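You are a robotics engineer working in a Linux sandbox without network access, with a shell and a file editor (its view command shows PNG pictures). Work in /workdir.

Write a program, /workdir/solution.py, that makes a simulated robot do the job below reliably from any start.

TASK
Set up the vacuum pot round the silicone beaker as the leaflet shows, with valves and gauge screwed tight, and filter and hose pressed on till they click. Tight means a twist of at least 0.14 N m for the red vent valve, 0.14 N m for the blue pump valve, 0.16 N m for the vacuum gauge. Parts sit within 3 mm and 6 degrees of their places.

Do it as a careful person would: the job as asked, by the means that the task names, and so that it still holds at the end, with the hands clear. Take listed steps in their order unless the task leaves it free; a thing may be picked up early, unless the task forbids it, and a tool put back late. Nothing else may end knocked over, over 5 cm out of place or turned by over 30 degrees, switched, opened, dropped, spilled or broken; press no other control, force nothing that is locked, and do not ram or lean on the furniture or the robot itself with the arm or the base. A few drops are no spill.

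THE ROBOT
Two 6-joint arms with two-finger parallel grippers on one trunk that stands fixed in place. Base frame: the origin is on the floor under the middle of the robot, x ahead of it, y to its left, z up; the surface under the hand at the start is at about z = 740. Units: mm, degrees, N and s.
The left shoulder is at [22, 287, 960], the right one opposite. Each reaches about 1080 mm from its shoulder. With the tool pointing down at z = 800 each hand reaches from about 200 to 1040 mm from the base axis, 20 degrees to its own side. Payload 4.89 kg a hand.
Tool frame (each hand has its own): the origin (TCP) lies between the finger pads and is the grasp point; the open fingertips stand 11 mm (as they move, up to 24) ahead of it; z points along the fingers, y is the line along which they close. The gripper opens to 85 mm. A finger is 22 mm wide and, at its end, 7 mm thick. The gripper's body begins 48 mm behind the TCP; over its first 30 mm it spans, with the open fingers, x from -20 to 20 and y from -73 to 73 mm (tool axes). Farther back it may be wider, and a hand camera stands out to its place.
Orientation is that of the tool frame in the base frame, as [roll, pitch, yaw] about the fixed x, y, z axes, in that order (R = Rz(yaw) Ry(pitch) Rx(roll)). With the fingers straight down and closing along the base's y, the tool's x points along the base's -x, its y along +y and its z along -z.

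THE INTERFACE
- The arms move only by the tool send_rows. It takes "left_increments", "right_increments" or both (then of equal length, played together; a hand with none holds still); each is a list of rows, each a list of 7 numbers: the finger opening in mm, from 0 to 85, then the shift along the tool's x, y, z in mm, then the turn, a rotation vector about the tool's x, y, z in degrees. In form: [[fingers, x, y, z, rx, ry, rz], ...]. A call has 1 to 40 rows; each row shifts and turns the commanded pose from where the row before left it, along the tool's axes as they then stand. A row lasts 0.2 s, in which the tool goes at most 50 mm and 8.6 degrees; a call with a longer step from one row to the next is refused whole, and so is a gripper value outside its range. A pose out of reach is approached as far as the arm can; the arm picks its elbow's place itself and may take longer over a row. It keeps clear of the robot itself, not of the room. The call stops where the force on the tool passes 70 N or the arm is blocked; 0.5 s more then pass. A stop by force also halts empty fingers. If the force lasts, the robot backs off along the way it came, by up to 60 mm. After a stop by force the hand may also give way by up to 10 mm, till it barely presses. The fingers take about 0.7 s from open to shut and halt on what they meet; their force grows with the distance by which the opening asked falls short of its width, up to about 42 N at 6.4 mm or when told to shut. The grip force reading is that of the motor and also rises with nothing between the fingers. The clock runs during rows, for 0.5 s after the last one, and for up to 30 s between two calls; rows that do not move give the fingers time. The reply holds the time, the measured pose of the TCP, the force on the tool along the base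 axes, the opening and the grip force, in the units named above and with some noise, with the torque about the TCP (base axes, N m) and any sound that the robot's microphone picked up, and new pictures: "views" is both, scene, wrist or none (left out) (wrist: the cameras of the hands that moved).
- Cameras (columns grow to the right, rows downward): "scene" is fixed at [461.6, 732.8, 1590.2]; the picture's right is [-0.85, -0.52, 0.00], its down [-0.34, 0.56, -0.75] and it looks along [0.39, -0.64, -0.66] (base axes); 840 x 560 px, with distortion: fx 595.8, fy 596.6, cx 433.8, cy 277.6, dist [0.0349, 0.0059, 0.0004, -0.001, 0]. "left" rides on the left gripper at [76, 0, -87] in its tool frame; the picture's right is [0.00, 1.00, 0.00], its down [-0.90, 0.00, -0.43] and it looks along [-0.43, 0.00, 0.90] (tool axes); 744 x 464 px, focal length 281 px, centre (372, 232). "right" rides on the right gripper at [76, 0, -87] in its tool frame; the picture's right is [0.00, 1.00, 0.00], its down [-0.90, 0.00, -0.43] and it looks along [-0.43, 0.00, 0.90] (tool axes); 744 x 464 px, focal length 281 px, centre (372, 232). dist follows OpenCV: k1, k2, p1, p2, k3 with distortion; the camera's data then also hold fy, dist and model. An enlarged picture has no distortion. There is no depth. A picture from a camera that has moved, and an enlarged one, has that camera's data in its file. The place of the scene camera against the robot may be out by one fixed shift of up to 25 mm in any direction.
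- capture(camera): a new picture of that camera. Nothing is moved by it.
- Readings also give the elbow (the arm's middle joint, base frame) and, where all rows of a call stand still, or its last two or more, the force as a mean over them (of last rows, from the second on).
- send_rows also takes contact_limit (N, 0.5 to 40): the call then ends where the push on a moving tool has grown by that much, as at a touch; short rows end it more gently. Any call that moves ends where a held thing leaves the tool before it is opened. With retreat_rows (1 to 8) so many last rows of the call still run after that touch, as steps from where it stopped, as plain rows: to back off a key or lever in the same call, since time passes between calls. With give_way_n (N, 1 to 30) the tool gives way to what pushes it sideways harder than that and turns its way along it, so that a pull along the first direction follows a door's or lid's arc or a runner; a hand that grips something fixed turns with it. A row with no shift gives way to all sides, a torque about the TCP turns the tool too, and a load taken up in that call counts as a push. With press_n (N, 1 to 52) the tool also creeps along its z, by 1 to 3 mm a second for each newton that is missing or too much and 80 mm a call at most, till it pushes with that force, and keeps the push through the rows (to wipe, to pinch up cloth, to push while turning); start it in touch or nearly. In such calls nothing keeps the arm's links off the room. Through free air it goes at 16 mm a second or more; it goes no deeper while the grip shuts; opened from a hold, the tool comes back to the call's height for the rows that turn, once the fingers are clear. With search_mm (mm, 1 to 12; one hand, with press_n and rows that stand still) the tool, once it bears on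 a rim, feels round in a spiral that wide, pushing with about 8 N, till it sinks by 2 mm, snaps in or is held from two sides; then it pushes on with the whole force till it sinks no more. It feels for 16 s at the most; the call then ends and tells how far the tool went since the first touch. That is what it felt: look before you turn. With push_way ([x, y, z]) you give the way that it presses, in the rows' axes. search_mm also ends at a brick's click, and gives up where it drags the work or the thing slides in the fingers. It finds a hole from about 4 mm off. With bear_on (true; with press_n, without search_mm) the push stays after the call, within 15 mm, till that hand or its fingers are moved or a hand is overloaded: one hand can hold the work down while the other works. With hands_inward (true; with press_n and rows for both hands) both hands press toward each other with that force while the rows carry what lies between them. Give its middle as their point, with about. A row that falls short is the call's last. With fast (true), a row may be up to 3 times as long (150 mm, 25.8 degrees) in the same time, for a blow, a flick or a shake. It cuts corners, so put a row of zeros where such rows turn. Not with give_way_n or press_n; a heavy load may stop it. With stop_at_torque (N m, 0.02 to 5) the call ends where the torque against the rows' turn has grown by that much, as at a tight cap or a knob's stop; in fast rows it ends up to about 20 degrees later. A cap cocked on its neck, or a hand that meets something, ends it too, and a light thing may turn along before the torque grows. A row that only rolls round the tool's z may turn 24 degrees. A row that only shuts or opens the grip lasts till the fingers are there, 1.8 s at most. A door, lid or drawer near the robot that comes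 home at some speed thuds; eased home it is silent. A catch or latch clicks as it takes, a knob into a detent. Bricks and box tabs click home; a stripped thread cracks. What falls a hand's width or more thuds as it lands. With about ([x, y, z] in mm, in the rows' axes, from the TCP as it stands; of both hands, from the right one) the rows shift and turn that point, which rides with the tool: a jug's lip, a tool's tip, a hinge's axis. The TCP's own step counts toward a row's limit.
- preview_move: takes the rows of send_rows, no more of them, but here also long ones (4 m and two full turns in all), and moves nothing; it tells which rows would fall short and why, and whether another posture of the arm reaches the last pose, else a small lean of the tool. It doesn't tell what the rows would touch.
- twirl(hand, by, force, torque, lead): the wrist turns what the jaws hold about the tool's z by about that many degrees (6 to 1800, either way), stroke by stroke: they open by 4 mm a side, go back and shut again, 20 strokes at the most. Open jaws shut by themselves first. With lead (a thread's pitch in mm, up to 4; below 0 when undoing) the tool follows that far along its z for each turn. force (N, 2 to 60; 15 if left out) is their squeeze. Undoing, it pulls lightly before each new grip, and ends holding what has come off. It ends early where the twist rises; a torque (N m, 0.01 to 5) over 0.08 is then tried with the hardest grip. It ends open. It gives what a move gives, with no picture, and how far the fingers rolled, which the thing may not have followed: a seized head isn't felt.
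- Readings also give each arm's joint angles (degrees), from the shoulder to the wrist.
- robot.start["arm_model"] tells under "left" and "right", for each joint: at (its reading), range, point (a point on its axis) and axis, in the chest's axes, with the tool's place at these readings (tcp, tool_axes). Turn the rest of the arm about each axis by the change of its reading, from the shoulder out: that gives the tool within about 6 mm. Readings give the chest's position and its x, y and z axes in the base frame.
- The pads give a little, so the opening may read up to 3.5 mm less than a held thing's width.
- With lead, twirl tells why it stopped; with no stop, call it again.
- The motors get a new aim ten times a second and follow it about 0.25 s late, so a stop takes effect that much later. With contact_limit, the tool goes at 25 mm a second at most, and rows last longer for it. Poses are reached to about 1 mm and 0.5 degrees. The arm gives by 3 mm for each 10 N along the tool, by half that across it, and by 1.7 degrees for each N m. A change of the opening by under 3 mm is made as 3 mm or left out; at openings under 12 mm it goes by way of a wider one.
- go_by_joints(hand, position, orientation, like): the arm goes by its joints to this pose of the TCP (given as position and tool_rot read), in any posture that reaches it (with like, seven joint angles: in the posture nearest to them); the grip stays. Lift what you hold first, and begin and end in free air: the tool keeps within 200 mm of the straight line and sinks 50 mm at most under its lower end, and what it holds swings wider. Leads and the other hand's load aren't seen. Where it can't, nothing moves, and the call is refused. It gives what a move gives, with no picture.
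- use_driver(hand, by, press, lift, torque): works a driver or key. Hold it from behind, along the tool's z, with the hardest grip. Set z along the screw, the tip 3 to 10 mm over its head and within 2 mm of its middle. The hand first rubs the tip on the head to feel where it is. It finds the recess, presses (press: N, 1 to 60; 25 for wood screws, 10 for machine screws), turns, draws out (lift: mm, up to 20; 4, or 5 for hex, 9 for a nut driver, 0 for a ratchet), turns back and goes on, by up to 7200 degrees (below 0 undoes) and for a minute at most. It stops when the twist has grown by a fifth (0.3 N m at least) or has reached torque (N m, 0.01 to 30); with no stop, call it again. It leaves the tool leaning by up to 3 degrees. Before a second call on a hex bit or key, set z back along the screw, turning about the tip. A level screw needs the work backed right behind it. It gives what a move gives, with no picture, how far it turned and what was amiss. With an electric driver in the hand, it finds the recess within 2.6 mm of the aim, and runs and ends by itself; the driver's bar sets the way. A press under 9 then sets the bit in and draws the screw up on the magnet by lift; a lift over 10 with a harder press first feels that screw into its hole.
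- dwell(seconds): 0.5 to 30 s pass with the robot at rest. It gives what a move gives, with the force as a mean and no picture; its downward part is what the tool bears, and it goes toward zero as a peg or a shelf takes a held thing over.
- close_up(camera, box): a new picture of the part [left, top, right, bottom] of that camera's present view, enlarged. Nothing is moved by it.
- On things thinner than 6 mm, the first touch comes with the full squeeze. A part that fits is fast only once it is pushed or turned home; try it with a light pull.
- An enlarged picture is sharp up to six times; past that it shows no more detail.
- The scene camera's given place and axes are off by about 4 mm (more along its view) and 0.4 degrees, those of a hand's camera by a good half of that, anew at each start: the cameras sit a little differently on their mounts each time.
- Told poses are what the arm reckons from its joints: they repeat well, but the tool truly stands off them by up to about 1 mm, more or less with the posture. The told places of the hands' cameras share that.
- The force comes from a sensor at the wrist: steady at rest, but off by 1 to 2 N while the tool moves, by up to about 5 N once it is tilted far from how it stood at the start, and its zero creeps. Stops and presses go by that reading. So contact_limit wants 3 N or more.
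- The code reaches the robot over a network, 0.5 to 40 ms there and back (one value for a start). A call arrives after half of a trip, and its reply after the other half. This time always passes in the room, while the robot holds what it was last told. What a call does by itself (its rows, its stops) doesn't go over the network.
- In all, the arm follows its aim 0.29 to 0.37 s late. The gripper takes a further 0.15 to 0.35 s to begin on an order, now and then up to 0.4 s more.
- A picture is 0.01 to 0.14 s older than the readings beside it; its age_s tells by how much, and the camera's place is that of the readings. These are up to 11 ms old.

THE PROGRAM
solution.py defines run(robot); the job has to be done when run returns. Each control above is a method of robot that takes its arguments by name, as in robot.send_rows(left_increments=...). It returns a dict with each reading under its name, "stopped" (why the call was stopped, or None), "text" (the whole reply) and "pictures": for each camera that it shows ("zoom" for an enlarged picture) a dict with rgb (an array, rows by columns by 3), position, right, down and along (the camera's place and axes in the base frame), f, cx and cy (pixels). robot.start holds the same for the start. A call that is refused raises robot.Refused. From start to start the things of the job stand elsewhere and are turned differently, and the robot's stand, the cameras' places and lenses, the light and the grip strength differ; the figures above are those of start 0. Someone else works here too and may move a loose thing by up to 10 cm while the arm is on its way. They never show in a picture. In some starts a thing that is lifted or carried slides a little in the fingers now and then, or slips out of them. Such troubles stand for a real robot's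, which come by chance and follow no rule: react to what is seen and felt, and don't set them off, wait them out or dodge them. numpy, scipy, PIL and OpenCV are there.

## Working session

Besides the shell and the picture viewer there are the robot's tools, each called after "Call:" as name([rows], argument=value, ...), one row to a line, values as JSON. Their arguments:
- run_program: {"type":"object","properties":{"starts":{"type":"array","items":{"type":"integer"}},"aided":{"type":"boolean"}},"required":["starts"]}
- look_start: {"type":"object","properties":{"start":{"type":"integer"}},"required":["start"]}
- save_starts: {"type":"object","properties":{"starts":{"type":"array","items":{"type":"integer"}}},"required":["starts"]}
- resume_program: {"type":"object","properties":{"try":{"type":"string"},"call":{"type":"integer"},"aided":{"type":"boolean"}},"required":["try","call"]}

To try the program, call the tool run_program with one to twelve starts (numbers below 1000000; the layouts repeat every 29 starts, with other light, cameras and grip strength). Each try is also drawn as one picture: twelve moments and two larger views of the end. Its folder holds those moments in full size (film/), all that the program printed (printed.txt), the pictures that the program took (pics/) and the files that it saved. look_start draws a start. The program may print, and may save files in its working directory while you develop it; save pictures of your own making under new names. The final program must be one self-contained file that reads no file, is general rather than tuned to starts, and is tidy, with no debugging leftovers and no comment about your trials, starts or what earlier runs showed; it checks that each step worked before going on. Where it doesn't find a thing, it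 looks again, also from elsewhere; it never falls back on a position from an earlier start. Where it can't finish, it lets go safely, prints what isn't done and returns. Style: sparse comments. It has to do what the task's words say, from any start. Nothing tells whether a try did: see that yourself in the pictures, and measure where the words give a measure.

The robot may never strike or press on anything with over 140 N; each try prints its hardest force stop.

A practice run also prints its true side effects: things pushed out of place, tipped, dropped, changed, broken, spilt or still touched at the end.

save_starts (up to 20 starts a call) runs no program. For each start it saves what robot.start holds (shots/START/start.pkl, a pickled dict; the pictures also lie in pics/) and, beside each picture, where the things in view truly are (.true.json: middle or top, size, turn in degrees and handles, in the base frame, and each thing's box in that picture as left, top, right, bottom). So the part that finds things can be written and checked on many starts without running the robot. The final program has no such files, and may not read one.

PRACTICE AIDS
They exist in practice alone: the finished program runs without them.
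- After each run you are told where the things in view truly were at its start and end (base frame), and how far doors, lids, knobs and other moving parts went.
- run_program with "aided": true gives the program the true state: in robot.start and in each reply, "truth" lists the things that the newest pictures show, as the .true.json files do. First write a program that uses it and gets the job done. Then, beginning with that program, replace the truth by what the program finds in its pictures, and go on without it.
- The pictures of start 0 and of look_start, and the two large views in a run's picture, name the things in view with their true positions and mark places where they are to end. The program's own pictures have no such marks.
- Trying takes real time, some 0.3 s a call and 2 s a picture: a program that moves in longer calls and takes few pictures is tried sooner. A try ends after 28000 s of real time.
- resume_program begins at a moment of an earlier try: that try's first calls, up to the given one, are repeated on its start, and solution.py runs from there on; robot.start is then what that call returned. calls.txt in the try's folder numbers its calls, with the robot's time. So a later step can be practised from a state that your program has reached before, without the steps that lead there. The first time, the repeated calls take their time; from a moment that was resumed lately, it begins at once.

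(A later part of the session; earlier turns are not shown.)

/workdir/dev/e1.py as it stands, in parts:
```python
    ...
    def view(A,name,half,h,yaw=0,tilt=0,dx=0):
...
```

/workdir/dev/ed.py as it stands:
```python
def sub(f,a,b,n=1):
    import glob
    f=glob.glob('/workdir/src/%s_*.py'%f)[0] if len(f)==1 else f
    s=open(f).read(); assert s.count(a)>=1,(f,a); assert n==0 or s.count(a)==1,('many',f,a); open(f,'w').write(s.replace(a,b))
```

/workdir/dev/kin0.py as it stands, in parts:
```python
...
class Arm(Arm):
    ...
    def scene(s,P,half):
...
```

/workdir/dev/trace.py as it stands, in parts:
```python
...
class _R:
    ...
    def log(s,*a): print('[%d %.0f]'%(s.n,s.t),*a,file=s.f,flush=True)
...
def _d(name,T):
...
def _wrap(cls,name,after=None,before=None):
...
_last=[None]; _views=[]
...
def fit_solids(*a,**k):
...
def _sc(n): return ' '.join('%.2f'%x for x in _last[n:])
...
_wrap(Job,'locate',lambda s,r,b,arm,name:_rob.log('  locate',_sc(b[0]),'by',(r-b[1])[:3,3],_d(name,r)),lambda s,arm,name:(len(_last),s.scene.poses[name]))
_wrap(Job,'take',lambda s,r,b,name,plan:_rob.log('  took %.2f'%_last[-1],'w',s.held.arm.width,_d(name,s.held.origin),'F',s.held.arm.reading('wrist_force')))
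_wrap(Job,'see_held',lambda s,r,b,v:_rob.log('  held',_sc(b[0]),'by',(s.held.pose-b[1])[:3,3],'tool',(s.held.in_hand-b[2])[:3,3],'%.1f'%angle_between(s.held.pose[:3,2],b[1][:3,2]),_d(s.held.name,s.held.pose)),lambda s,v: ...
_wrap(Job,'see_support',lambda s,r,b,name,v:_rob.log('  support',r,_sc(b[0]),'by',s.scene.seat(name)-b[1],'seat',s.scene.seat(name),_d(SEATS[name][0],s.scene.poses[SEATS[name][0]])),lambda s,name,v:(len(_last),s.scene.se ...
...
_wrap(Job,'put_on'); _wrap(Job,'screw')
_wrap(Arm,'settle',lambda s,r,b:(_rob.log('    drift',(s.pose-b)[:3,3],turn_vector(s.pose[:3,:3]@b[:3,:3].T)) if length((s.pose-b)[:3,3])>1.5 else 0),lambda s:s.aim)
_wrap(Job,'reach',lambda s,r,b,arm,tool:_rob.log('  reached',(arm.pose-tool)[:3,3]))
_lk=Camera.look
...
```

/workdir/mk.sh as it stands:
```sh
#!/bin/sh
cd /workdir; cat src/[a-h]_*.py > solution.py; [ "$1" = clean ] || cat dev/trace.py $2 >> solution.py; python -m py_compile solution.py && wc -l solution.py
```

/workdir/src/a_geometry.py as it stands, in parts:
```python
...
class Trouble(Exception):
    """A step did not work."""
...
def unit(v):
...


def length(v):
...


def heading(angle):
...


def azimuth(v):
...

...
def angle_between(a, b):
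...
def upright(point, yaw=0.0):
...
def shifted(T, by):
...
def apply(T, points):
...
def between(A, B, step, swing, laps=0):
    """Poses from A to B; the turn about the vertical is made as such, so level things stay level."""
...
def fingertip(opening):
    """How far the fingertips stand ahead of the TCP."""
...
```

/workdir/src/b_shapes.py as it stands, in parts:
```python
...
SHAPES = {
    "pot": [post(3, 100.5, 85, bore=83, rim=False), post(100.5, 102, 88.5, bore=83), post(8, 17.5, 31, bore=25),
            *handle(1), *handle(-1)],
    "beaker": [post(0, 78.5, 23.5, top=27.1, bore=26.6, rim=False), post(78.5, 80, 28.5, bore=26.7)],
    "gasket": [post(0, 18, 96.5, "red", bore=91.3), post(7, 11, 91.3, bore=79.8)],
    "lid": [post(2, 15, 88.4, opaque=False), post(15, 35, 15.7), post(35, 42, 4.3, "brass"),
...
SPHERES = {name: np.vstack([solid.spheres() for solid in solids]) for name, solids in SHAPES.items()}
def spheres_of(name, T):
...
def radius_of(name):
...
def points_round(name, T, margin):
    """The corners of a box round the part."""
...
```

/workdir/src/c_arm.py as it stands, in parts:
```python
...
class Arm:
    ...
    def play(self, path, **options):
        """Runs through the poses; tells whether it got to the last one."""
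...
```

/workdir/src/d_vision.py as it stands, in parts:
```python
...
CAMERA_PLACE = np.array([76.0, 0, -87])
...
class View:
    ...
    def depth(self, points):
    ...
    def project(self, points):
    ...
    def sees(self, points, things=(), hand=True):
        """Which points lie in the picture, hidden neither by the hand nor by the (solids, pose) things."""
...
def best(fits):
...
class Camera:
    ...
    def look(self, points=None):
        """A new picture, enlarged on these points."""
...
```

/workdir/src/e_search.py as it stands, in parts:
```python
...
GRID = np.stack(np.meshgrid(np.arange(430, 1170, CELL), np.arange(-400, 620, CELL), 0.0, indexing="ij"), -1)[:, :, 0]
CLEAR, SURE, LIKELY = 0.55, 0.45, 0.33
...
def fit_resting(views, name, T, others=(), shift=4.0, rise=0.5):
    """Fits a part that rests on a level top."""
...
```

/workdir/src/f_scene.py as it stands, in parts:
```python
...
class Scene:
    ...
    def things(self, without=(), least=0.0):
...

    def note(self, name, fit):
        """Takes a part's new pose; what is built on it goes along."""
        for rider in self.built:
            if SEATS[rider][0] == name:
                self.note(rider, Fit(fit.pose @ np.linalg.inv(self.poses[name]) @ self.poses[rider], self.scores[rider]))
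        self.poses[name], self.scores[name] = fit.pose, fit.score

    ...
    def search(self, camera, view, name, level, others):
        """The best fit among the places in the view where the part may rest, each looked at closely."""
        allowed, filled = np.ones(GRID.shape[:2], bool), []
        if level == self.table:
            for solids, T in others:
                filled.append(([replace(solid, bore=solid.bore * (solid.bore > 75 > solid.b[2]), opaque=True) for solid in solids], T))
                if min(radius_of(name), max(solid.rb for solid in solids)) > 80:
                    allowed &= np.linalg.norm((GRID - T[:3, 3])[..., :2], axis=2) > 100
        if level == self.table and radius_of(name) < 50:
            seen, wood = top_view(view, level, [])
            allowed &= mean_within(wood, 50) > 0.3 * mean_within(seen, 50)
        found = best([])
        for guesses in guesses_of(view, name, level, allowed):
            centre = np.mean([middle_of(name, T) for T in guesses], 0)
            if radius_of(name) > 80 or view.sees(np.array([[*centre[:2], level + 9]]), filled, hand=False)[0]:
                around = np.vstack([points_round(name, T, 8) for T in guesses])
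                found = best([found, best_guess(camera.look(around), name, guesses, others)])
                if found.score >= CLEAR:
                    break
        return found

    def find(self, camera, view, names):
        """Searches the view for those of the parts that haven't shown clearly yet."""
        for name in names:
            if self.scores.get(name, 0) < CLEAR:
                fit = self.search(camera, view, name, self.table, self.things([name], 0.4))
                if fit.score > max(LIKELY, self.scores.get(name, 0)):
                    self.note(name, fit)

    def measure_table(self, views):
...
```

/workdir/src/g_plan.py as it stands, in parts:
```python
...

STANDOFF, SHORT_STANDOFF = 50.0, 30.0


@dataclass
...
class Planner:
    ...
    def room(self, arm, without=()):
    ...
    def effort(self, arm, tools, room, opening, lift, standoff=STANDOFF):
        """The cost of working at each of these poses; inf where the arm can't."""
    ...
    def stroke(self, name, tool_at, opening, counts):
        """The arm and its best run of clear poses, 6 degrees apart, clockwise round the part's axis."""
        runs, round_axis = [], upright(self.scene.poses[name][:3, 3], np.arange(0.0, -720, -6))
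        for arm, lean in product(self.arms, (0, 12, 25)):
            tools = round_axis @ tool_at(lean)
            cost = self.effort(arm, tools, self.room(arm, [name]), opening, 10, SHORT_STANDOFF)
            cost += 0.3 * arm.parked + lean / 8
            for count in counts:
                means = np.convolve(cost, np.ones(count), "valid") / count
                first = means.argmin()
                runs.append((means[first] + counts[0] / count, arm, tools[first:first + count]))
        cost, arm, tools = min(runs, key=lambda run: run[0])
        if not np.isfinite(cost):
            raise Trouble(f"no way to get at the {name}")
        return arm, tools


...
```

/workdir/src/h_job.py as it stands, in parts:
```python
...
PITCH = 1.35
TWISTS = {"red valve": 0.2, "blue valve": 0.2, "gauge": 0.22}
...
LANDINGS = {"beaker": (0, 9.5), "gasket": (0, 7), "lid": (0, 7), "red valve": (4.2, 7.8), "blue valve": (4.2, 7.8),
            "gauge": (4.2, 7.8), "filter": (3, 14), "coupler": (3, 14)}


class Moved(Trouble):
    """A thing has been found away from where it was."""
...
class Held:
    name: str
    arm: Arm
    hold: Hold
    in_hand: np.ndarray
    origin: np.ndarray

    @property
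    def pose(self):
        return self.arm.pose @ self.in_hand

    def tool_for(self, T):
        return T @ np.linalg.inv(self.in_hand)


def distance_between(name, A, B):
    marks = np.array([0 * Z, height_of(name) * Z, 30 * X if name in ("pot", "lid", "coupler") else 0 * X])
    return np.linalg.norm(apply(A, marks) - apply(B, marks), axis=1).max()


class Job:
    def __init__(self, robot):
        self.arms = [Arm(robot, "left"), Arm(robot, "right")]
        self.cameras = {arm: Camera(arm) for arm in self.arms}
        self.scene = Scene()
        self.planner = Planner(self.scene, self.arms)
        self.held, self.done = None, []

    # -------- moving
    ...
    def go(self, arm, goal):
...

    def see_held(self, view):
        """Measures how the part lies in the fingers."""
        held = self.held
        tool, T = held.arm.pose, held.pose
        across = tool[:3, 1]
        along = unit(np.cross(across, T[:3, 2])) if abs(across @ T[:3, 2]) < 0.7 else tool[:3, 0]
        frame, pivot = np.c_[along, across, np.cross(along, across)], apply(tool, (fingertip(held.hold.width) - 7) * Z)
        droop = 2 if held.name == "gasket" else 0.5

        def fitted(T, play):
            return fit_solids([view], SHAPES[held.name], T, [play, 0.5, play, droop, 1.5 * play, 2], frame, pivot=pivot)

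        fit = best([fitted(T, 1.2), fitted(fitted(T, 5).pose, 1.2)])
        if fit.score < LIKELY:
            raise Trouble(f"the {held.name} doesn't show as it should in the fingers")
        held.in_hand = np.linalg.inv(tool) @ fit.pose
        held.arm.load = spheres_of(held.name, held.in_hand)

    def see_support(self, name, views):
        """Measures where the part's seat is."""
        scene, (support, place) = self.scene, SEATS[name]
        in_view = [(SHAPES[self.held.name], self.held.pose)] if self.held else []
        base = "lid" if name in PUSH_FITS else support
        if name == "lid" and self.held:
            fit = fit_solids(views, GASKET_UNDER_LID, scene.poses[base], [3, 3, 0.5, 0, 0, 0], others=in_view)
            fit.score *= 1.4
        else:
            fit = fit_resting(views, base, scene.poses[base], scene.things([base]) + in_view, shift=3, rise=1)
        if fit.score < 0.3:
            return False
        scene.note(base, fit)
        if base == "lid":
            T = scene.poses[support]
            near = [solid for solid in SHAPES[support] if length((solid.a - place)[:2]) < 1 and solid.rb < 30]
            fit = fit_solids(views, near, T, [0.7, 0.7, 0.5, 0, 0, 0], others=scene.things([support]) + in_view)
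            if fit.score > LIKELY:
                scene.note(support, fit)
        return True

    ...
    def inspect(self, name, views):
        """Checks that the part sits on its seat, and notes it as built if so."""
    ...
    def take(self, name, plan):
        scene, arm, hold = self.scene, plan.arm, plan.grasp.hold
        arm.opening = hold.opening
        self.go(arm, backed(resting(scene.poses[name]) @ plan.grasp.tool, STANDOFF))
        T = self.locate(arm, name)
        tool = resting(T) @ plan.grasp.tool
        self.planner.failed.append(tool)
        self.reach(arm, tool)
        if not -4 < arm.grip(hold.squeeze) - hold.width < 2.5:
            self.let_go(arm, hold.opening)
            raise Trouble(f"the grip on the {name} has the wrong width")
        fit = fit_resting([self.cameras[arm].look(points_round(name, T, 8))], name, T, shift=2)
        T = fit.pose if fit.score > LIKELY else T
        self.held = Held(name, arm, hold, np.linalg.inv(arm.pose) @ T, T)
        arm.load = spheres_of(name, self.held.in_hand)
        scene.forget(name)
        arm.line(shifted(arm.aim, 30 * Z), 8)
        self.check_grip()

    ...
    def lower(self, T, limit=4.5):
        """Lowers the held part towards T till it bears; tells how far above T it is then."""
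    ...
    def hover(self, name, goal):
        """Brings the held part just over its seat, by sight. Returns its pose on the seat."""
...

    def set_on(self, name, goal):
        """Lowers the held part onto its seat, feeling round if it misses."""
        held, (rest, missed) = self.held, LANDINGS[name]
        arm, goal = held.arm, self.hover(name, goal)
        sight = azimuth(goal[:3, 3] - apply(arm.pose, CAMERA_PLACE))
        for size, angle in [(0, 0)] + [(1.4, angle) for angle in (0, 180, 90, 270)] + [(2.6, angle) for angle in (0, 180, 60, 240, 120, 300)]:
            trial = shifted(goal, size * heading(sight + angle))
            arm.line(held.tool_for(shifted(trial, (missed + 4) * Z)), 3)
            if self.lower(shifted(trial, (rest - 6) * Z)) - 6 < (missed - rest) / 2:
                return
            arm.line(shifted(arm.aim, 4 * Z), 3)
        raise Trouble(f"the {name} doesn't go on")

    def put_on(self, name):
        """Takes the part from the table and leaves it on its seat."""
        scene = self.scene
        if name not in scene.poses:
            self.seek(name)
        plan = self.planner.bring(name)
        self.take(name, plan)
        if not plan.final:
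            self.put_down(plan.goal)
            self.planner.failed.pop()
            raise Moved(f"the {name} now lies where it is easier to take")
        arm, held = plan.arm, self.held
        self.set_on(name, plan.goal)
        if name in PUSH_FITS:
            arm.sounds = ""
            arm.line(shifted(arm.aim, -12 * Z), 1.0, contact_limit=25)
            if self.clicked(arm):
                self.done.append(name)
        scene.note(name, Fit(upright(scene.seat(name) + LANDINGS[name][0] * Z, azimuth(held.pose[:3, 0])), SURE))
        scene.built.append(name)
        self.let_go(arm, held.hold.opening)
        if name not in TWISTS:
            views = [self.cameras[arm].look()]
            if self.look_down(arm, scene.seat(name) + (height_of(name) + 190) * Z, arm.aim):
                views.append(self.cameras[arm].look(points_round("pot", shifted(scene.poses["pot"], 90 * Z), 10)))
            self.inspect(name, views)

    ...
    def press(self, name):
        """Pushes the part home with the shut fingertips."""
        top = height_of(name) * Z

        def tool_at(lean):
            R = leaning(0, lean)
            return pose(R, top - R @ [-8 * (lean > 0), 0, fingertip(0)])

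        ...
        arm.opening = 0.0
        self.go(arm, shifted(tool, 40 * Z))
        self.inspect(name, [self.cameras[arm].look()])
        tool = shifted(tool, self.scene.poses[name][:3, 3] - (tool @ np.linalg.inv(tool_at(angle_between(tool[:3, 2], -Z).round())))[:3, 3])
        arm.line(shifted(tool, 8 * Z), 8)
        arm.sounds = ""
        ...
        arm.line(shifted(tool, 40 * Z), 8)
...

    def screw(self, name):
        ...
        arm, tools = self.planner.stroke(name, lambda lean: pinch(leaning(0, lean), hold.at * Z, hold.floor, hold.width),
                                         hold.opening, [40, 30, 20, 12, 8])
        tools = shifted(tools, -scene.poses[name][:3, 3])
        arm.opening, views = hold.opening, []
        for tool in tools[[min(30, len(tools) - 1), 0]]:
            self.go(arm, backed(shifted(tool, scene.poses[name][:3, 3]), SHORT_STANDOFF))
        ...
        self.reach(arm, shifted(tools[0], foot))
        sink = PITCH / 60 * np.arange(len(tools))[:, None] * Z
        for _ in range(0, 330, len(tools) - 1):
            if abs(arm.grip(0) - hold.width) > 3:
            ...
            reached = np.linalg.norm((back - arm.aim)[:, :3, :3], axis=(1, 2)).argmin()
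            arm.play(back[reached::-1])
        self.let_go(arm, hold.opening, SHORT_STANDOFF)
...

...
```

View /workdir/v/a.png

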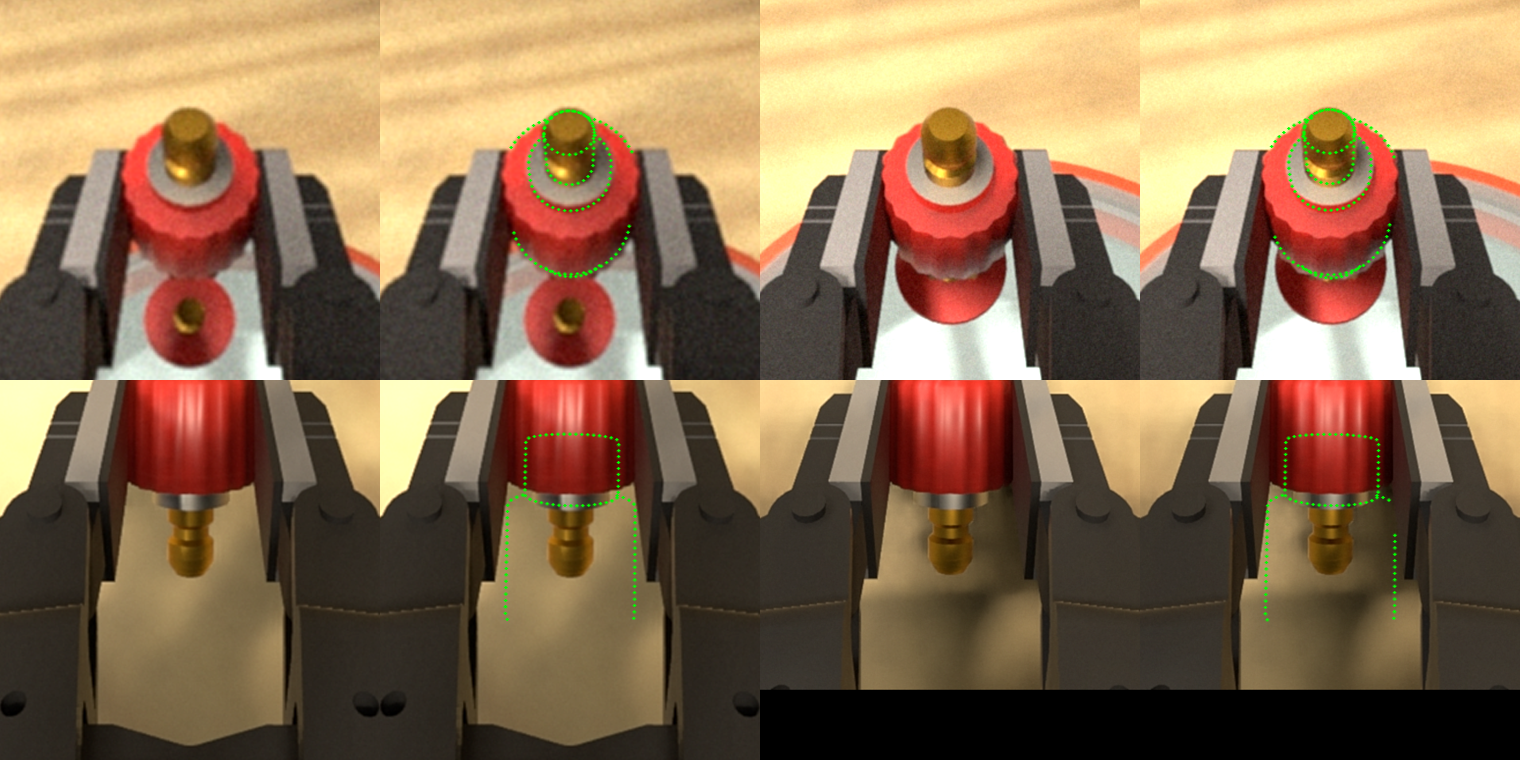

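```bash
cd /workdir && python - <<'E'
import sys; sys.path.insert(0,'dev')
from ed import sub
s=open('src/h_job.py').read()
def block(a,b): return s[s.index(a):s.index(b)]
sub('h',block('    def see_held(self, view):','    def see_support('),'''    def see_held(self, view):
        """Follows the part if it has slid in the fingers since it last showed."""
        held = self.held
        before = held.arm.pose @ held.shown
        fit = held.fit(view, before)
        if fit.score < LIKELY:
            raise Trouble(f"the {held.name} doesn't show as it should in the fingers")
        points = SPHERES[held.name][:, :3]
        old, new = apply(before, points), apply(fit.pose, points)
        slide = np.linalg.norm(view.project(new) - view.project(old), axis=1) * view.depth(old) / view.focal
        if slide[view.sees(old, hand=False)].max(initial=0) > 1.0:
            shown = np.linalg.inv(held.arm.pose) @ fit.pose
            held.in_hand, held.shown = shown @ np.linalg.inv(held.shown) @ held.in_hand, shown
            held.arm.load = spheres_of(held.name, held.in_hand)

''')
sub('h','''    origin: np.ndarray

''','''    origin: np.ndarray
    shown: np.ndarray = None

''')
sub('h','''        return T @ np.linalg.inv(self.in_hand)
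''','''        return T @ np.linalg.inv(self.in_hand)

    def fit(self, view, T):
        """Fits the part with the freedom that it has between the pads."""
        tool = self.arm.pose
        across = tool[:3, 1]
        along = unit(np.cross(across, T[:3, 2])) if abs(across @ T[:3, 2]) < 0.7 else tool[:3, 0]
        frame, pivot = np.c_[along, across, np.cross(along, across)], apply(tool, (fingertip(self.hold.width) - 7) * Z)
        droop = 2 if self.name == "gasket" else 0.5

        def fitted(T, play):
            return fit_solids([view], SHAPES[self.name], T, [play, 0.5, play, droop, 1.5 * play, 2], frame, pivot=pivot)

        near, far = fitted(fitted(T, 1.2).pose, 1.2), fitted(fitted(T, 5).pose, 1.2)
        return far if far.score > near.score + 0.04 else near
''')
sub('h','''        fit = fit_resting([self.cameras[arm].look(points_round(name, T, 8))], name, T, shift=2)
        T = fit.pose if fit.score > LIKELY else T
        self.held = Held(name, arm, hold, np.linalg.inv(arm.pose) @ T, T)
''','''        view = self.cameras[arm].look(points_round(name, T, 12))
        fit = fit_resting([view], name, T, shift=2, rise=0.2)
        T = fit.pose if fit.score > LIKELY else T
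        self.held = Held(name, arm, hold, np.linalg.inv(arm.pose) @ T, T)
        self.held.shown = np.linalg.inv(arm.pose) @ self.held.fit(view, T).pose
''')
sub('h',block('    def set_on(self','    def put_on('),'''    def touch(self, T, above, below):
        """Brings the held part over T and lowers it till it bears; tells its height over T."""
        arm, start = self.held.arm, self.held.tool_for(shifted(T, above * Z))
        clear = shifted(arm.aim, max(0, start[2, 3] - arm.aim[2, 3]) * Z)
        arm.play(np.concatenate([between(arm.aim, clear, 3, 3), between(clear, start, 3, 3)]))
        return self.lower(shifted(T, -below * Z)) - below

    def set_on(self, name, goal):
        """Lowers the held part onto its seat, feeling round if it misses."""
        rest, missed = LANDINGS[name]
        goal = self.hover(name, goal)
        sight = azimuth(goal[:3, 3] - apply(self.held.arm.pose, CAMERA_PLACE))
        along, across, drop = heading(sight), heading(sight + 90), missed - rest
        if name in BESIDE:
            missed = self.touch(shifted(goal, BESIDE[name] * across), missed + 9, 6)
        spacing = 1.3 if name in TWISTS else 2.2
        for i, j in sorted(product(range(-3, 4), repeat=2), key=lambda step: np.hypot(step[0] + 0.1, 1.6 * step[1]))[:21]:
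            if self.touch(shifted(goal, spacing * (i * along + j * across)), missed + 4, drop + 5 - missed) < missed - 0.55 * drop:
                return
        raise Trouble(f"the {name} doesn't go on")

''')
sub('h','''"filter": (3, 14), "coupler": (3, 14)}
''','''"filter": (3, 14), "coupler": (3, 14)}
# How far off the middle a small part surely comes to stand on top of its stud or nipple.
BESIDE = {"red valve": 3.5, "blue valve": 3.5, "gauge": 3.5, "filter": 7, "coupler": 7}
''')
sub('h','''        self.go(arm, shifted(tool, 40 * Z))
        self.inspect(name, [self.cameras[arm].look()])
        tool = shifted(tool, self.scene.poses[name][:3, 3] - (tool @ np.linalg.inv(tool_at(angle_between(tool[:3, 2], -Z).round())))[:3, 3])
''','''        self.go(arm, shifted(tool, self.scene.poses[name][:3, 3] + 40 * Z))
        self.inspect(name, [self.cameras[arm].look()])
        tool = shifted(tool, self.scene.poses[name][:3, 3])
''')
sub('h','''hold.opening, [40, 30, 20, 12, 8])
        tools = shifted(tools, -scene.poses[name][:3, 3])
''','''hold.opening, [31, 25, 19, 13, 7])
''')
sub('h','tools[[min(30, len(tools) - 1), 0]]','tools[[min(22, len(tools) - 1), 0]]')
sub('h','sink = PITCH / 60 *','sink = PITCH * SWING / 360 *')
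sub('h','range(0, 330, len(tools) - 1)','range(0, 2000, SWING * (len(tools) - 1))')
sub('h','''            arm.play(back[reached::-1])''','''            rolls = angle_between(tools[0, :3, 2], -Z) < 1
            arm.play(np.concatenate([back[reached:0:-2 if rolls else -1], back[:1]]))''')
sub('g','''        """The arm and its best run of clear poses, 6 degrees apart, clockwise round the part's axis."""
        runs, round_axis = [], upright(self.scene.poses[name][:3, 3], np.arange(0.0, -720, -6))''','''        """The arm and its best run of clear poses clockwise round the part, as from the part's foot."""
        runs, round_axis = [], upright(0 * Z, np.arange(0.0, -720, -SWING))''')
sub('g','''            cost = self.effort(arm, tools, self.room(arm, [name]), opening, 10, SHORT_STANDOFF)''','''            cost = self.effort(arm, shifted(tools, self.scene.poses[name][:3, 3]), self.room(arm, [name]), opening, 10, SHORT_STANDOFF)''')
sub('g','''STANDOFF, SHORT_STANDOFF = 50.0, 30.0
''','''STANDOFF, SHORT_STANDOFF = 50.0, 30.0
SWING = 8
''')
sub('f','''                fit = self.search(camera, view, name, self.table, self.things([name], 0.4))
''','''                fit = self.search(camera, view, name, self.table, self.things([name], 0.4))
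                if "lid" in self.built and fit.score < CLEAR:
                    fit = best([fit, self.search(camera, view, name, self.lid_top(), self.things([name]))])
''')
sub('f','''    def note(self, name, fit):''','''    def lid_top(self):
        return self.poses["lid"][2, 3] + SHAPES["lid"][0].b[2]

    def note(self, name, fit):''')
sub('f','''        if level == self.table and radius_of(name) < 50:''','''        elif radius_of(name) < 50:
            allowed &= np.linalg.norm((GRID - self.poses["lid"][:3, 3])[..., :2], axis=2) < radius_of("lid")
        if level == self.table and radius_of(name) < 50:''')
sub('dev/trace.py',"""_wrap(Job,'see_held',lambda s,r,b,v:_rob.log('  held',_sc(b[0]),'by',(s.held.pose-b[1])[:3,3],'tool',(s.held.in_hand-b[2])[:3,3],'%.1f'%angle_between(s.held.pose[:3,2],b[1][:3,2]),_d(s.held.name,s.held.pose)),lambda s,v:(len(_last),s.held.pose,s.held.in_hand))""",
"""_hf=[None]
_wrap(Held,'fit',lambda s,r,b,v,T:_hf.__setitem__(0,'%.2f %s %.1f'%(r.score,(r.pose-T)[:3,3]@s.arm.pose[:3,:3],angle_between(r.pose[:3,2],T[:3,2]))))
_wrap(Job,'see_held',lambda s,r,b,v:_rob.log('  held',_hf[0],'' if s.held.in_hand is b else 'SLID',_d(s.held.name,s.held.pose)),lambda s,v:s.held.in_hand)""")
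sub('dev/trace.py',"""_rob.log('  took %.2f'%_last[-1],'w',""","""_rob.log('  took %.2f'%_last[-5],'shown',_hf[0],'w',""")
sub('dev/trace.py',"""            if x:
""","""            x=[l for l in x if not l.endswith('touch') or 'contact_limit' not in kw or kw['contact_limit']>5]
            if x:
""")
sub('dev/trace.py','>1.5 else 0','>3 else 0')
sub('dev/trace.py',"""_rob.log('  reached',(arm.pose-tool)[:3,3])""","""length((arm.pose-tool)[:3,3])>1.2 and _rob.log('  reached',(arm.pose-tool)[:3,3])""")
E
./mk.sh; cat runs/028_start88/calls.txt | sed -n '176,192p' | cut -c1-150
```

```text
1743 solution.py
176 292.8 s send_rows
177 292.8 s close_up
178 297.9 s send_rows
179 298.9 s send_rows
180 299.0 s close_up
181 302.8 s send_rows
182 304.6 s send_rows
183 305.6 s send_rows
184 314.4 s send_rows
185 315.4 s send_rows
186 316.6 s send_rows
187 325.2 s send_rows
188 326.6 s send_rows
189 327.6 s send_rows
190 340.4 s send_rows
191 341.4 s send_rows
192 343.5 s send_rows
```

```bash
cd /workdir && python - <<'E'
import sys; sys.path.insert(0,'dev')
from ed import sub
sub('a','''    """A step did not work."""
''','''    """A step did not work."""
    weight = 2


class Moved(Trouble):
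    """A thing has been found away from where it was."""
    weight = 1


class Lost(Trouble):
    """A thing doesn't show anywhere."""
    weight = 5
''')
sub('h','''class Moved(Trouble):
    """A thing has been found away from where it was."""


''','')
sub('h','''raise Trouble(f"the {name} wasn't found")''','''raise Lost(f"the {name} wasn't found")''')
sub('h','''                return
        raise Trouble("the pot wasn't found")''','''                return
        raise Lost("the pot wasn't found")''')
sub('h','failures += 1 if isinstance(trouble, Moved) else 2','failures += trouble.weight')
E
./mk.sh
```

```text
1750 solution.py
```

Call:
run_program(starts=[88,89,92,94], aided=true)

```text
start 88: the program ran to its end; ended at 1448 s after 730 calls; force stops 0; side effects: none; picture: runs/029_start88/film.png
truly, at the start (base frame, mm): vacuum pot middle [652.0, 29.0, 929.0], turned -94.0 degrees; silicone beaker middle [695.0, -183.0, 918.0], turned 8.0 degrees; rubber gasket middle [880.0, 325.0, 887.0], turned -91.0 degrees; acrylic lid middle [667.0, 313.0, 899.0], turned -97.0 degrees; red vent valve middle [735.0, -248.0, 891.0], turned 177.0 degrees; blue pump valve middle [598.0, -200.0, 891.0], turned 153.0 degrees; vacuum gauge middle [929.0, -165.0, 897.0], turned -57.0 degrees; air filter middle [872.0, -280.0, 887.0], turned -145.0 degrees; blue hose coupler middle [858.0, -42.0, 896.0], turned -10.0 degrees; gauge block middle [805.0, -170.0, 885.0], turned -90.0 degrees
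truly, at the end (base frame, mm): vacuum pot middle [652.0, 29.0, 929.0], turned -94.0 degrees; silicone beaker middle [652.0, 29.0, 926.0], turned 8.0 degrees; rubber gasket middle [652.0, 28.0, 982.0], turned -92.0 degrees; acrylic lid middle [652.0, 27.0, 1005.0], turned -92.0 degrees; red vent valve middle [654.0, 87.0, 1029.0], turned -148.0 degrees; blue pump valve middle [650.0, -33.0, 1029.0], turned -170.0 degrees; vacuum gauge middle [652.0, 27.0, 1038.0], turned -63.0 degrees; air filter middle [654.0, 87.0, 1059.0], turned -172.0 degrees; blue hose coupler middle [819.0, -122.0, 899.0], turned 141.0 degrees
red valve: the red valve now lies where it is easier to take
filter: the filter doesn't go on
coupler: the coupler doesn't go on
coupler: the coupler doesn't go on
coupler: the coupler doesn't go on
coupler: the coupler doesn't show as it should in the fingers
coupler: the coupler doesn't show as it should in the fingers
coupler: the coupler doesn't show as it should in the fingers
coupler: the coupler has moved
Stopped, as the coupler has moved. Not done: coupler.

start 89: the program ran to its end; ended at 585 s after 305 calls; force stops 0; side effects: none; picture: runs/029_start89/film.png
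truly, at the start (base frame, mm): vacuum pot middle [792.0, 34.0, 929.0], turned -90.0 degrees; silicone beaker middle [638.0, -177.0, 918.0], turned -96.0 degrees; rubber gasket middle [940.0, 270.0, 887.0], turned -90.0 degrees; acrylic lid middle [707.0, 338.0, 899.0], turned -145.0 degrees; red vent valve middle [712.0, -257.0, 891.0], turned -87.0 degrees; blue pump valve middle [978.0, -198.0, 891.0], turned 176.0 degrees; vacuum gauge middle [654.0, 24.0, 897.0], turned -105.0 degrees; air filter middle [633.0, -60.0, 887.0], turned -108.0 degrees; blue hose coupler middle [814.0, -261.0, 887.0], turned -135.0 degrees; gauge block middle [855.0, -170.0, 885.0], turned -90.0 degrees
truly, at the end (base frame, mm): vacuum pot middle [792.0, 34.0, 929.0], turned -90.0 degrees; silicone beaker middle [793.0, 34.0, 926.0], turned -96.0 degrees; rubber gasket middle [792.0, 36.0, 982.0], turned -91.0 degrees; acrylic lid middle [792.0, 37.0, 1005.0], turned -92.0 degrees; red vent valve middle [794.0, 97.0, 1029.0], turned -147.0 degrees; blue pump valve middle [736.0, -209.0, 891.0], turned 9.0 degrees; vacuum gauge middle [654.0, 24.0, 897.0], turned -105.0 degrees; air filter middle [633.0, -60.0, 887.0], turned -108.0 degrees; blue hose coupler middle [771.0, -184.0, 888.0], turned -150.0 degrees
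red valve: the red valve doesn't sit right
blue valve: the blue valve now lies where it is easier to take
blue valve: something is in the fingers' way
blue valve: something is in the fingers' way
blue valve: something is in the fingers' way
blue valve: something is in the fingers' way
blue valve: something is in the fingers' way
blue valve: something is in the fingers' way
Stopped, as something is in the fingers' way. Not done: blue valve, gauge, filter, coupler.

start 92: the program ran to its end; ended at 1296 s after 578 calls; force stops 0; side effects: none; picture: runs/029_start92/film.png
truly, at the start (base frame, mm): vacuum pot middle [655.0, 30.0, 929.0], turned -89.0 degrees; silicone beaker middle [809.0, -69.0, 918.0], turned 138.0 degrees; rubber gasket middle [859.0, 377.0, 887.0], turned 102.0 degrees; acrylic lid middle [624.0, 370.0, 899.0], turned 178.0 degrees; red vent valve middle [740.0, 212.0, 891.0], turned 131.0 degrees; blue pump valve middle [609.0, -211.0, 891.0], turned -152.0 degrees; vacuum gauge middle [941.0, -84.0, 897.0], turned 35.0 degrees; air filter middle [939.0, -186.0, 887.0], turned 69.0 degrees; blue hose coupler middle [827.0, 46.0, 887.0], turned 8.0 degrees; gauge block middle [805.0, -170.0, 885.0], turned -90.0 degrees
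truly, at the end (base frame, mm): vacuum pot middle [655.0, 30.0, 929.0], turned -89.0 degrees; silicone beaker middle [654.0, 31.0, 926.0], turned 138.0 degrees; rubber gasket middle [656.0, 30.0, 982.0], turned 98.0 degrees; acrylic lid middle [657.0, 30.0, 1005.0], turned -89.0 degrees; red vent valve middle [656.0, 90.0, 1029.0], turned 170.0 degrees; blue pump valve middle [658.0, -30.0, 1029.0], turned -143.0 degrees; vacuum gauge middle [657.0, 30.0, 1038.0], turned 60.0 degrees; air filter middle [656.0, 90.0, 1059.0], turned -166.0 degrees; blue hose coupler middle [761.0, -121.0, 895.0], turned -115.0 degrees; long mould wall middle [756.0, -530.0, 777.0], turned 0.0 degrees
red valve: the red valve has moved
filter: the filter now lies where it is easier to take
filter: the filter doesn't go on
filter: the filter doesn't sit right
coupler: the right arm stopped: stopped in row 32 (right hand): the held thing left the tool; the commanded pose is now the measured one
coupler: no clear way for the right arm
coupler: no clear way for the right arm
coupler: the right arm stopped: stopped in row 39 (right hand): the held thing left the tool; the commanded pose is now the measured one
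coupler: the right arm stopped: stopped in row 4 (right hand): the held thing left the tool; the commanded pose is now the measured one
coupler: the coupler has left the fingers
coupler: the coupler has met something on its way down
Stopped, as the coupler has met something on its way down. Not done: coupler.

start 94: the program ran to its end; ended at 1487 s after 745 calls; force stops 0; side effects: none; picture: runs/029_start94/film.png
truly, at the start (base frame, mm): vacuum pot middle [651.0, 28.0, 929.0], turned 20.0 degrees; silicone beaker middle [713.0, -190.0, 918.0], turned -90.0 degrees; rubber gasket middle [890.0, 270.0, 887.0], turned -90.0 degrees; acrylic lid middle [665.0, 296.0, 899.0], turned -106.0 degrees; red vent valve middle [567.0, -266.0, 891.0], turned 140.0 degrees; blue pump valve middle [627.0, -174.0, 891.0], turned 82.0 degrees; vacuum gauge middle [965.0, -186.0, 897.0], turned 165.0 degrees; air filter middle [833.0, 29.0, 887.0], turned -142.0 degrees; blue hose coupler middle [842.0, -254.0, 887.0], turned -145.0 degrees
truly, at the end (base frame, mm): vacuum pot middle [651.0, 28.0, 929.0], turned 20.0 degrees; silicone beaker middle [651.0, 28.0, 926.0], turned -91.0 degrees; rubber gasket middle [652.0, 28.0, 982.0], turned -88.0 degrees; acrylic lid middle [645.0, 34.0, 1009.0], turned -165.0 degrees; red vent valve middle [705.0, 48.0, 1030.0], turned -171.0 degrees; blue pump valve middle [589.0, 17.0, 1035.0], turned -168.0 degrees; air filter middle [706.0, 47.0, 1060.0], turned 27.0 degrees; blue hose coupler middle [723.0, -153.0, 888.0], turned -94.0 degrees; bark pattern middle [616.0, -540.0, 749.0], turned -84.0 degrees; long mould wall middle [756.0, -530.0, 777.0], turned 0.0 degrees
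blue valve: the blue valve has moved
filter: the filter now lies where it is easier to take
filter: the pot is gone from its place
filter: the filter doesn't go on
coupler: the coupler doesn't go on
coupler: the coupler doesn't show as it should in the fingers
coupler: the coupler doesn't show as it should in the fingers
coupler: the coupler doesn't sit right
coupler: the coupler doesn't go on
coupler: the grip on the coupler has the wrong width
coupler: the coupler has moved
Stopped, as the coupler has moved. Not done: coupler.
```

```bash
cd /workdir && sed -n '/DONE blue/,$p' runs/029_start88/trace.txt | cut -c1-190 | awk '/lower/{printf "%s",substr($0,index($0,"lower")+5,index($0," F ")-index($0,"lower")-5); n=1; next} {if(n)print ""; n=0; print}' | head -75
```

```text
[282 555] DONE blue valve cpu 90
[282 555] PLAN gauge  right 1.3 w 46.6 62 pick lean 15 tw 150 hi place lean 15 tw 135 hi yaw -15
[285 562]   locate 0.64 0.65 by [ 0.2 -0.4  0.5] gauge [ 928.3 -166.2  878.4] yaw 0 tilt 0.0 TRUE [929.0, -165.0] 878.0 y-57.0 t0
[289 570]   took 0.65 shown 0.66 [-0.1  0.  -0.5] 1.0 w 46.8 gauge [ 927.9 -166.7  878.5] yaw 0 tilt 0.0 TRUE [928.0, -166.0] 907.0 y-58.0 t0 F [-0.3 -0.2 -1.2]
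[292 580]   held 0.65 [-0.5  0.1 -0.1] 1.2  gauge [ 651.6   27.1 1087.5] yaw -15 tilt 0.1 TRUE [652.0, 28.0] 1087.0 y-73.0 t0
[292 580]   support True 0.61 0.32 by [-0.5 -1.2 -1.2] seat [ 651.4   26.5 1017.3] lid [651.4  26.5 982.3] yaw -93 tilt 0.0 TRUE [652.0, 27.0] 984.0 y-92.0 t0
[296 585]   held 0.71 [-0.1 -0.3  0. ] 0.6  gauge [ 650.2   26.7 1033.9] yaw -15 tilt 0.1 TRUE [650.0, 27.0] 1033.0 y-73.0 t0
[296 585]   support True 0.50 0.32 by [ 0.3  0.1 -0.2] seat [ 651.7   26.6 1017.1] lid [651.7  26.6 982.1] yaw -92 tilt 0.0 TRUE [652.0, 27.0] 984.0 y-92.0 t0
 [-1.7 -2.5 10.2] [ 0.4 -0.2  7. ]
[303 597] STROKE gauge right 31 lean 0 tw 128 hi
[309 615]   support True 0.75 0.60 by [0.  0.4 0.9] seat [ 651.7   27.  1018. ] lid [651.7  27.  983. ] yaw -92 tilt 0.0 TRUE [652.0, 27.0] 984.0 y-92.0 t0
[309 615]   inspect 0.75 0.60 0.70 0.71 off [0.3 0.1 5.1] gauge [ 652.    27.1 1023.2] yaw -14 tilt 0.0 TRUE [652.0, 27.0] 1023.0 y-73.0 t0
[314 630]   stroke True False zero 0.03 twist -0.07 F [-0.6 -0.7 -0.5] w 46.8 z 5.1
[320 652]   stroke True False zero -0.04 twist 0.01 F [-1.2 -1.2 -3.5] w 46.5 z 4.2
[326 670]   stroke True False zero -0.01 twist 0.00 F [-0.8 -0.6 -3.2] w 46.8 z 3.3
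[332 691]   stroke True False zero -0.02 twist 0.02 F [-1.  -0.6 -3.5] w 46.8 z 2.4
[337 704]     > right ['stopped in row 15 (right hand): the torque grew by the amount asked; the commanded pose is now the measured on'] F [ 0.  -1.1 -0.6] w 46.5
[344 710]   stroke False True zero -0.01 twist 0.25 F [-0.2 -1.1 -0.9] w 46.5 z 1.5
[347 714] DONE gauge cpu 101
[347 714] PLAN filter  right 1.3 w 18.7 32 pick lean 45 tw -146 hi place lean 45 tw 165 lo yaw 165
[350 722]   locate 0.83 0.83 by [ 1.  -0.6 -0.3] filter [ 871.7 -280.6  886.9] yaw -145 tilt 89.5 TRUE [872.0, -280.0] 878.0 y-145.0 t90
[354 729]   took 0.58 shown 0.59 [-0.3  0.   0.4] 0.5 w 18.8 filter [ 872.3 -281.7  886.9] yaw -146 tilt 89.4 TRUE [872.0, -281.0] 907.0 y138.0 t90 F [ 0.9 -0.1 -1.6]
[358 742]   held 0.57 [-0.1 -0.6 -0.3] 0.3  filter [ 655.4   86.8 1109.1] yaw 165 tilt 0.3 TRUE [656.0, 86.0] 1109.0 y166.0 t1
[358 742]   support True 0.84 0.73 by [-0.1 -0.5 -0.2] seat [ 654.7   86.6 1040.2] red valve [ 654.7   86.6 1000.5] yaw -1 tilt 0.0 TRUE [654.0, 87.0] 1002.0 y-148.0 t0
[362 746]   held 0.73 [ 0.  -0.5 -0.3] 2.0  filter [ 655.4   87.7 1063.6] yaw 165 tilt 0.2 TRUE [656.0, 87.0] 1064.0 y166.0 t1
[362 746]   support True 0.79 0.70 by [ 0.1 -0.1 -0.3] seat [ 654.8   86.5 1039.9] red valve [ 654.8   86.5 1000.2] yaw -1 tilt 0.0 TRUE [654.0, 87.0] 1002.0 y-148.0 t0
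 [ 1.8  6.5 15. ] [-0.6  0.8 10.8] [-1.8  0.5 12.2] [ 1.3 -0.4 14.3] [-0.9 -1.6 14.1] [-0.5  1.5 11.6] [-3.7 -1.7 15.1] [-1.9  1.7 12.6] [-5.5  1.2 15.1] [ 0.6 -2.3 15.1] [ 0.9  1.7 13.6] [ 3.2 -0.8 15.2] [-6.1 -0.5 15.2] [-5.4  3.6 15.2] [ 2.7 -2.3 15.1] [ 3.5  1.6 15.1] [-7.5  2.8 15.1] [ 4.6 -0.6 15. ] [-2.4 -3.1 15.2] [-0.6  4.9 15.1] [-8.4  0.5 15.3] [-7.5  4.8 15.3]
[406 829]   !! put_on the filter doesn't go on
[411 847]   held 0.88 [-0.5 -0.2  0.8] 0.2  filter [ 870.3 -281.4  916.4] yaw -146 tilt 89.6 TRUE [870.0, -280.0] 907.0 y143.0 t90
 [ 232.3 -357.6 -152.8]
[416 855]   ok put_down None
[416 855] PLAN filter  right 1.3 w 18.7 32 pick lean 45 tw -146 lo place lean 44 tw 165 hi yaw 165
[419 862]   locate 0.84 0.84 by [-3.2  4.9 -0.3] filter [ 869.4 -277.1  886.6] yaw -145 tilt 89.2 TRUE [870.0, -277.0] 875.0 y125.0 t90
[423 870]   took 0.84 shown 0.82 [ 1.9  0.  -2.7] 0.9 w 18.8 filter [ 869.3 -277.   886.8] yaw -145 tilt 89.7 TRUE [870.0, -277.0] 905.0 y125.0 t90 F [ 0.1 -0.3 -1.8]
[427 882]   held 0.61 [ 1.2 -0.1  6.2] 7.8 SLID filter [ 656.6   83.9 1106.5] yaw 165 tilt 7.7 TRUE [654.0, 85.0] 1110.0 y-171.0 t0
[427 882]   support True 0.61 0.48 by [-1.  -0.4 -1.2] seat [ 653.9   86.1 1038.7] red valve [653.9  86.1 999. ] yaw -2 tilt 0.0 TRUE [654.0, 87.0] 1002.0 y-148.0 t0
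[431 887]   held 0.69 [ 0.2  0.2 -0.1] 0.1  filter [ 653.6   86.4 1061.5] yaw 165 tilt 0.1 TRUE [651.0, 87.0] 1064.0 y-171.0 t8
[431 887]   support True 0.47 0.49 by [-0.1  0.3  0.3] seat [ 653.7   86.4 1039. ] red valve [653.7  86.4 999.3] yaw -2 tilt 0.0 TRUE [654.0, 87.0] 1002.0 y-148.0 t0
 [ 2.4  7.2 13. ] [-0.5  0.9 13. ] [-2.4  1.6 13.2] [ 2.9 -0.2 11.8] [-1.1 -1.7 13.1] [ 0.7  3.3 13.1] [-2.8 -0.8 13.1] [-1.9  3.7 13.1] [-4.5  2.1 13. ] [ 1.  -1.9 12.9] [ 2.   2.2 12.9] [ 4.3 -1.1  8.9] [-5.5 -0.2 13.1] [-3.9  3.8 13.1] [ 3.5 -2.8 11.5] [ 4.7  0.8 10.5] [-7.7  2.7 10.3] [ 4.6 -0.9  1.8]
[475 965]   support True 0.58 0.54 by [-0.6 -0.4  0.1] seat [ 653.2   86.  1039.1] red valve [653.2  86.  999.4] yaw -1 tilt 0.0 TRUE [654.0, 87.0] 1002.0 y-148.0 t0
[475 965]   inspect 0.58 0.54 0.49 0.54 off [0.6 0.1 2.7] filter [ 653.8   86.1 1041.8] yaw 165 tilt 0.0 TRUE [654.0, 87.0] 1042.0 y-172.0 t0
[475 965] STROKE filter right 1 lean 0 tw -0 hi
[478 977]   support True 0.86 0.53 by [-1.   0.2  2. ] seat [ 652.2   86.2 1041.1] red valve [ 652.2   86.2 1001.4] yaw -1 tilt 0.0 TRUE [654.0, 87.0] 1002.0 y-148.0 t0
[478 977]   inspect 0.86 0.53 0.46 0.48 off [-1.7  0.4  1.8] filter [ 650.4   86.6 1042.8] yaw 166 tilt 0.0 TRUE [654.0, 87.0] 1042.0 y-172.0 t0
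[480 984]     > right ['heard: snap'] F [ 0.1 -1.4 27.6] w 0.0
[481 986]   ok press None
[481 986] DONE filter cpu 119
[481 986] PLAN coupler  right 1.5 w 18.7 34 pick lean 0 tw 80 hi place lean 0 tw -2 hi yaw -2
[484 991]   locate 0.53 0.53 by [ 0.3 -0.2 -0.1] coupler [856.7 -48.2 877.7] yaw 80 tilt 0.0 TRUE [858.0, -42.0] 878.0 y-10.0 t0
[488 999]   took 0.60 shown 0.61 [-0.1  0.   0.3] 0.3 w 18.8 coupler [856.6 -48.4 877.7] yaw 80 tilt 0.0 TRUE [858.0, -42.0] 908.0 y-10.0 t0 F [-1.1 -1.2 -1.8]
[491 1007]   held 0.66 [-1.3  0.2  1.2] 1.5  coupler [ 649.9  -32.1 1112.5] yaw -3 tilt 0.4 TRUE [656.0, -32.0] 1112.0 y-93.0 t1
[491 1007]   support True 0.83 0.46 by [0.5 0.2 0.2] seat [ 650.   -33.2 1042.2] blue valve [ 650.   -33.2 1002.5] yaw 1 tilt 0.0 TRUE [650.0, -33.0] 1002.0 y-170.0 t0
[495 1012]   held 0.71 [-0.8 -0.1  0.5] 0.9  coupler [ 649.2  -33.6 1065.7] yaw -3 tilt 0.1 TRUE [655.0, -33.0] 1065.0 y-93.0 t0
[495 1012]   support True 0.74 0.50 by [-0.1 -0.2 -1.3] seat [ 650.   -33.4 1040.8] blue valve [ 650.   -33.4 1001.1] yaw 0 tilt 0.0 TRUE [650.0, -33.0] 1002.0 y-170.0 t0
 [ 1.5  7.2 14.5] [ 0.2  0.6 11.4] [-0.9  0.4 11. ] [ 2.4  0.6 14. ] [ 0.5 -0.9 11.8] [ 0.3  2.3 13.7] [-1.1 -0.7 11.5] [-0.8  2.3 13.5] [-3.4  0.8 15. ] [ 3.2 -1.8 14.6] [ 3.1  3.  14.5] [ 5.2  0.7 14.5] [-2.8 -1.4 14.2] [-3.4  3.4 15. ] [ 5.3 -1.8 14.6] [ 5.4  2.7 14.5] [-6.   1.1 15.3] [ 7.1  0.8 14.2] [ 0.3 -2.8 13.7] [ 0.5  5.4 14.9] [-6.5 -0.8 15.2] [-6.1  3.2 15.3]
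[539 1090]   !! put_on the coupler doesn't go on
[543 1102]   held 0.68 [-0.2  0.2 -0.5] 0.7  coupler [856.8 -46.4 906.9] yaw 81 tilt 0.1 TRUE [858.0, -39.0] 906.0 y-9.0 t4
 [ 206.2  -14.8 -162.4]
[548 1110]   ok put_down None
[548 1110] PLAN coupler  right 1.6 w 18.7 34 pick lean 0 tw -100 hi place lean 0 tw 178 hi yaw -2
[551 1116]   locate 0.49 0.50 by [-1.1  1.4 -0. ] coupler [855.5 -47.  877.7] yaw 81 tilt 0.0 TRUE [856.0, -42.0] 878.0 y-9.0 t0
[555 1124]   took 0.61 shown 0.62 [0.1 0.  0.2] 0.3 w 18.8 coupler [855.3 -46.7 877.7] yaw 82 tilt 0.0 TRUE [856.0, -42.0] 908.0 y-9.0 t0 F [-1.  -0.4 -1.3]
[559 1142]   held 0.36 [ 1.  -0.   1.1] 0.7 SLID coupler [ 651.5  -33.2 1107.7] yaw -2 tilt 0.8 TRUE [655.0, -35.0] 1105.0 y-113.0 t12
[559 1142]   support True 0.76 0.50 by [ 0.9 -1.2  1.6] seat [ 650.9  -34.7 1042.4] blue valve [ 650.9  -34.7 1002.7] yaw 0 tilt 0.0 TRUE [650.0, -33.0] 1002.0 y-170.0 t0
[563 1146]   held 0.38 [ 0.1 -0.1  0.3] 0.1  coupler [ 650.8  -34.5 1065.4] yaw -2 tilt 0.1 TRUE [654.0, -36.0] 1062.0 y-114.0 t11
[563 1146]   support True 0.72 0.44 by [-0.3  0.6 -1.6] seat [ 650.6  -34.1 1040.8] blue valve [ 650.6  -34.1 1001.1] yaw 0 tilt 0.0 TRUE [650.0, -33.0] 1002.0 y-170.0 t0
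 [-0.4 -6.9 14.8] [-0.5 -0.1 14.8] [ 2.2 -0.5 11.3] [-2.3 -0.4 15.1] [ 0.4  2.  14.6] [-0.2 -2.5 14.8] [ 2.9  1.2 11.2] [ 2.5 -2.4 12.9] [4.3 0.1 9.2] [-2.7  1.9 15.2] [-2.5 -2.1 15.1] [-4.1 -0.4 15. ] [ 4.4  0.9 10.5] [ 4.4 -2.4 12.4] [-4.5  1.6 14.9] [-4.8 -2.7 15.1] [ 6.4 -0.8 11.7] [-6.1 -0.4 15.2] [ 0.9  3.6 14.5] [-0.2 -4.8 14.7] [ 6.9  0.7 12. ] [ 6.9 -3.4 12.9]
[607 1229]   !! put_on the coupler doesn't go on
[612 1256]   held 0.39 [ 1.2 -0.2  1.4] 0.9 SLID coupler [855.3 -44.2 906.5] yaw 83 tilt 0.8 TRUE [857.0, -42.0] 904.0 y-27.0 t14
 [ 205.7  -12.  -163.5]
[617 1264]   ok put_down None
[617 1264] PLAN coupler  right 2.3 w 18.7 34 pick lean 30 tw -98 hi place lean 30 tw 178 hi yaw -2
[632 1267]   locate 0.33 0.34 0.26 0.27 0.27 0.23 0.29 0.26 0.30 0.22 0.25 0.10 0.18 0.19 0.24 0.21 0.19 0.24 0.22 0.29 0.18 0.23 0.23 0.24 0.26 0.22 0.18 0.19 0.20 0.17 0.21 0.17 0.24 0.20 
[636 1280]   took 0.38 shown 0.42 [-2.4 -0.2 -2.8] 2.0 w 18.8 coupler [852.7 -45.8 877.7] yaw 80 tilt 0.0 TRUE [851.0, -40.0] 907.0 y7.0 t24 F [-0.7 -1.4 -2.2]
[640 1298]   held 0.36 [-0.5  0.3 -0.3] 0.9  coupler [ 650.8  -34.1 1111.5] yaw -2 tilt 0.1 TRUE [656.0, -32.0] 1112.0 y-71.0 t9
```

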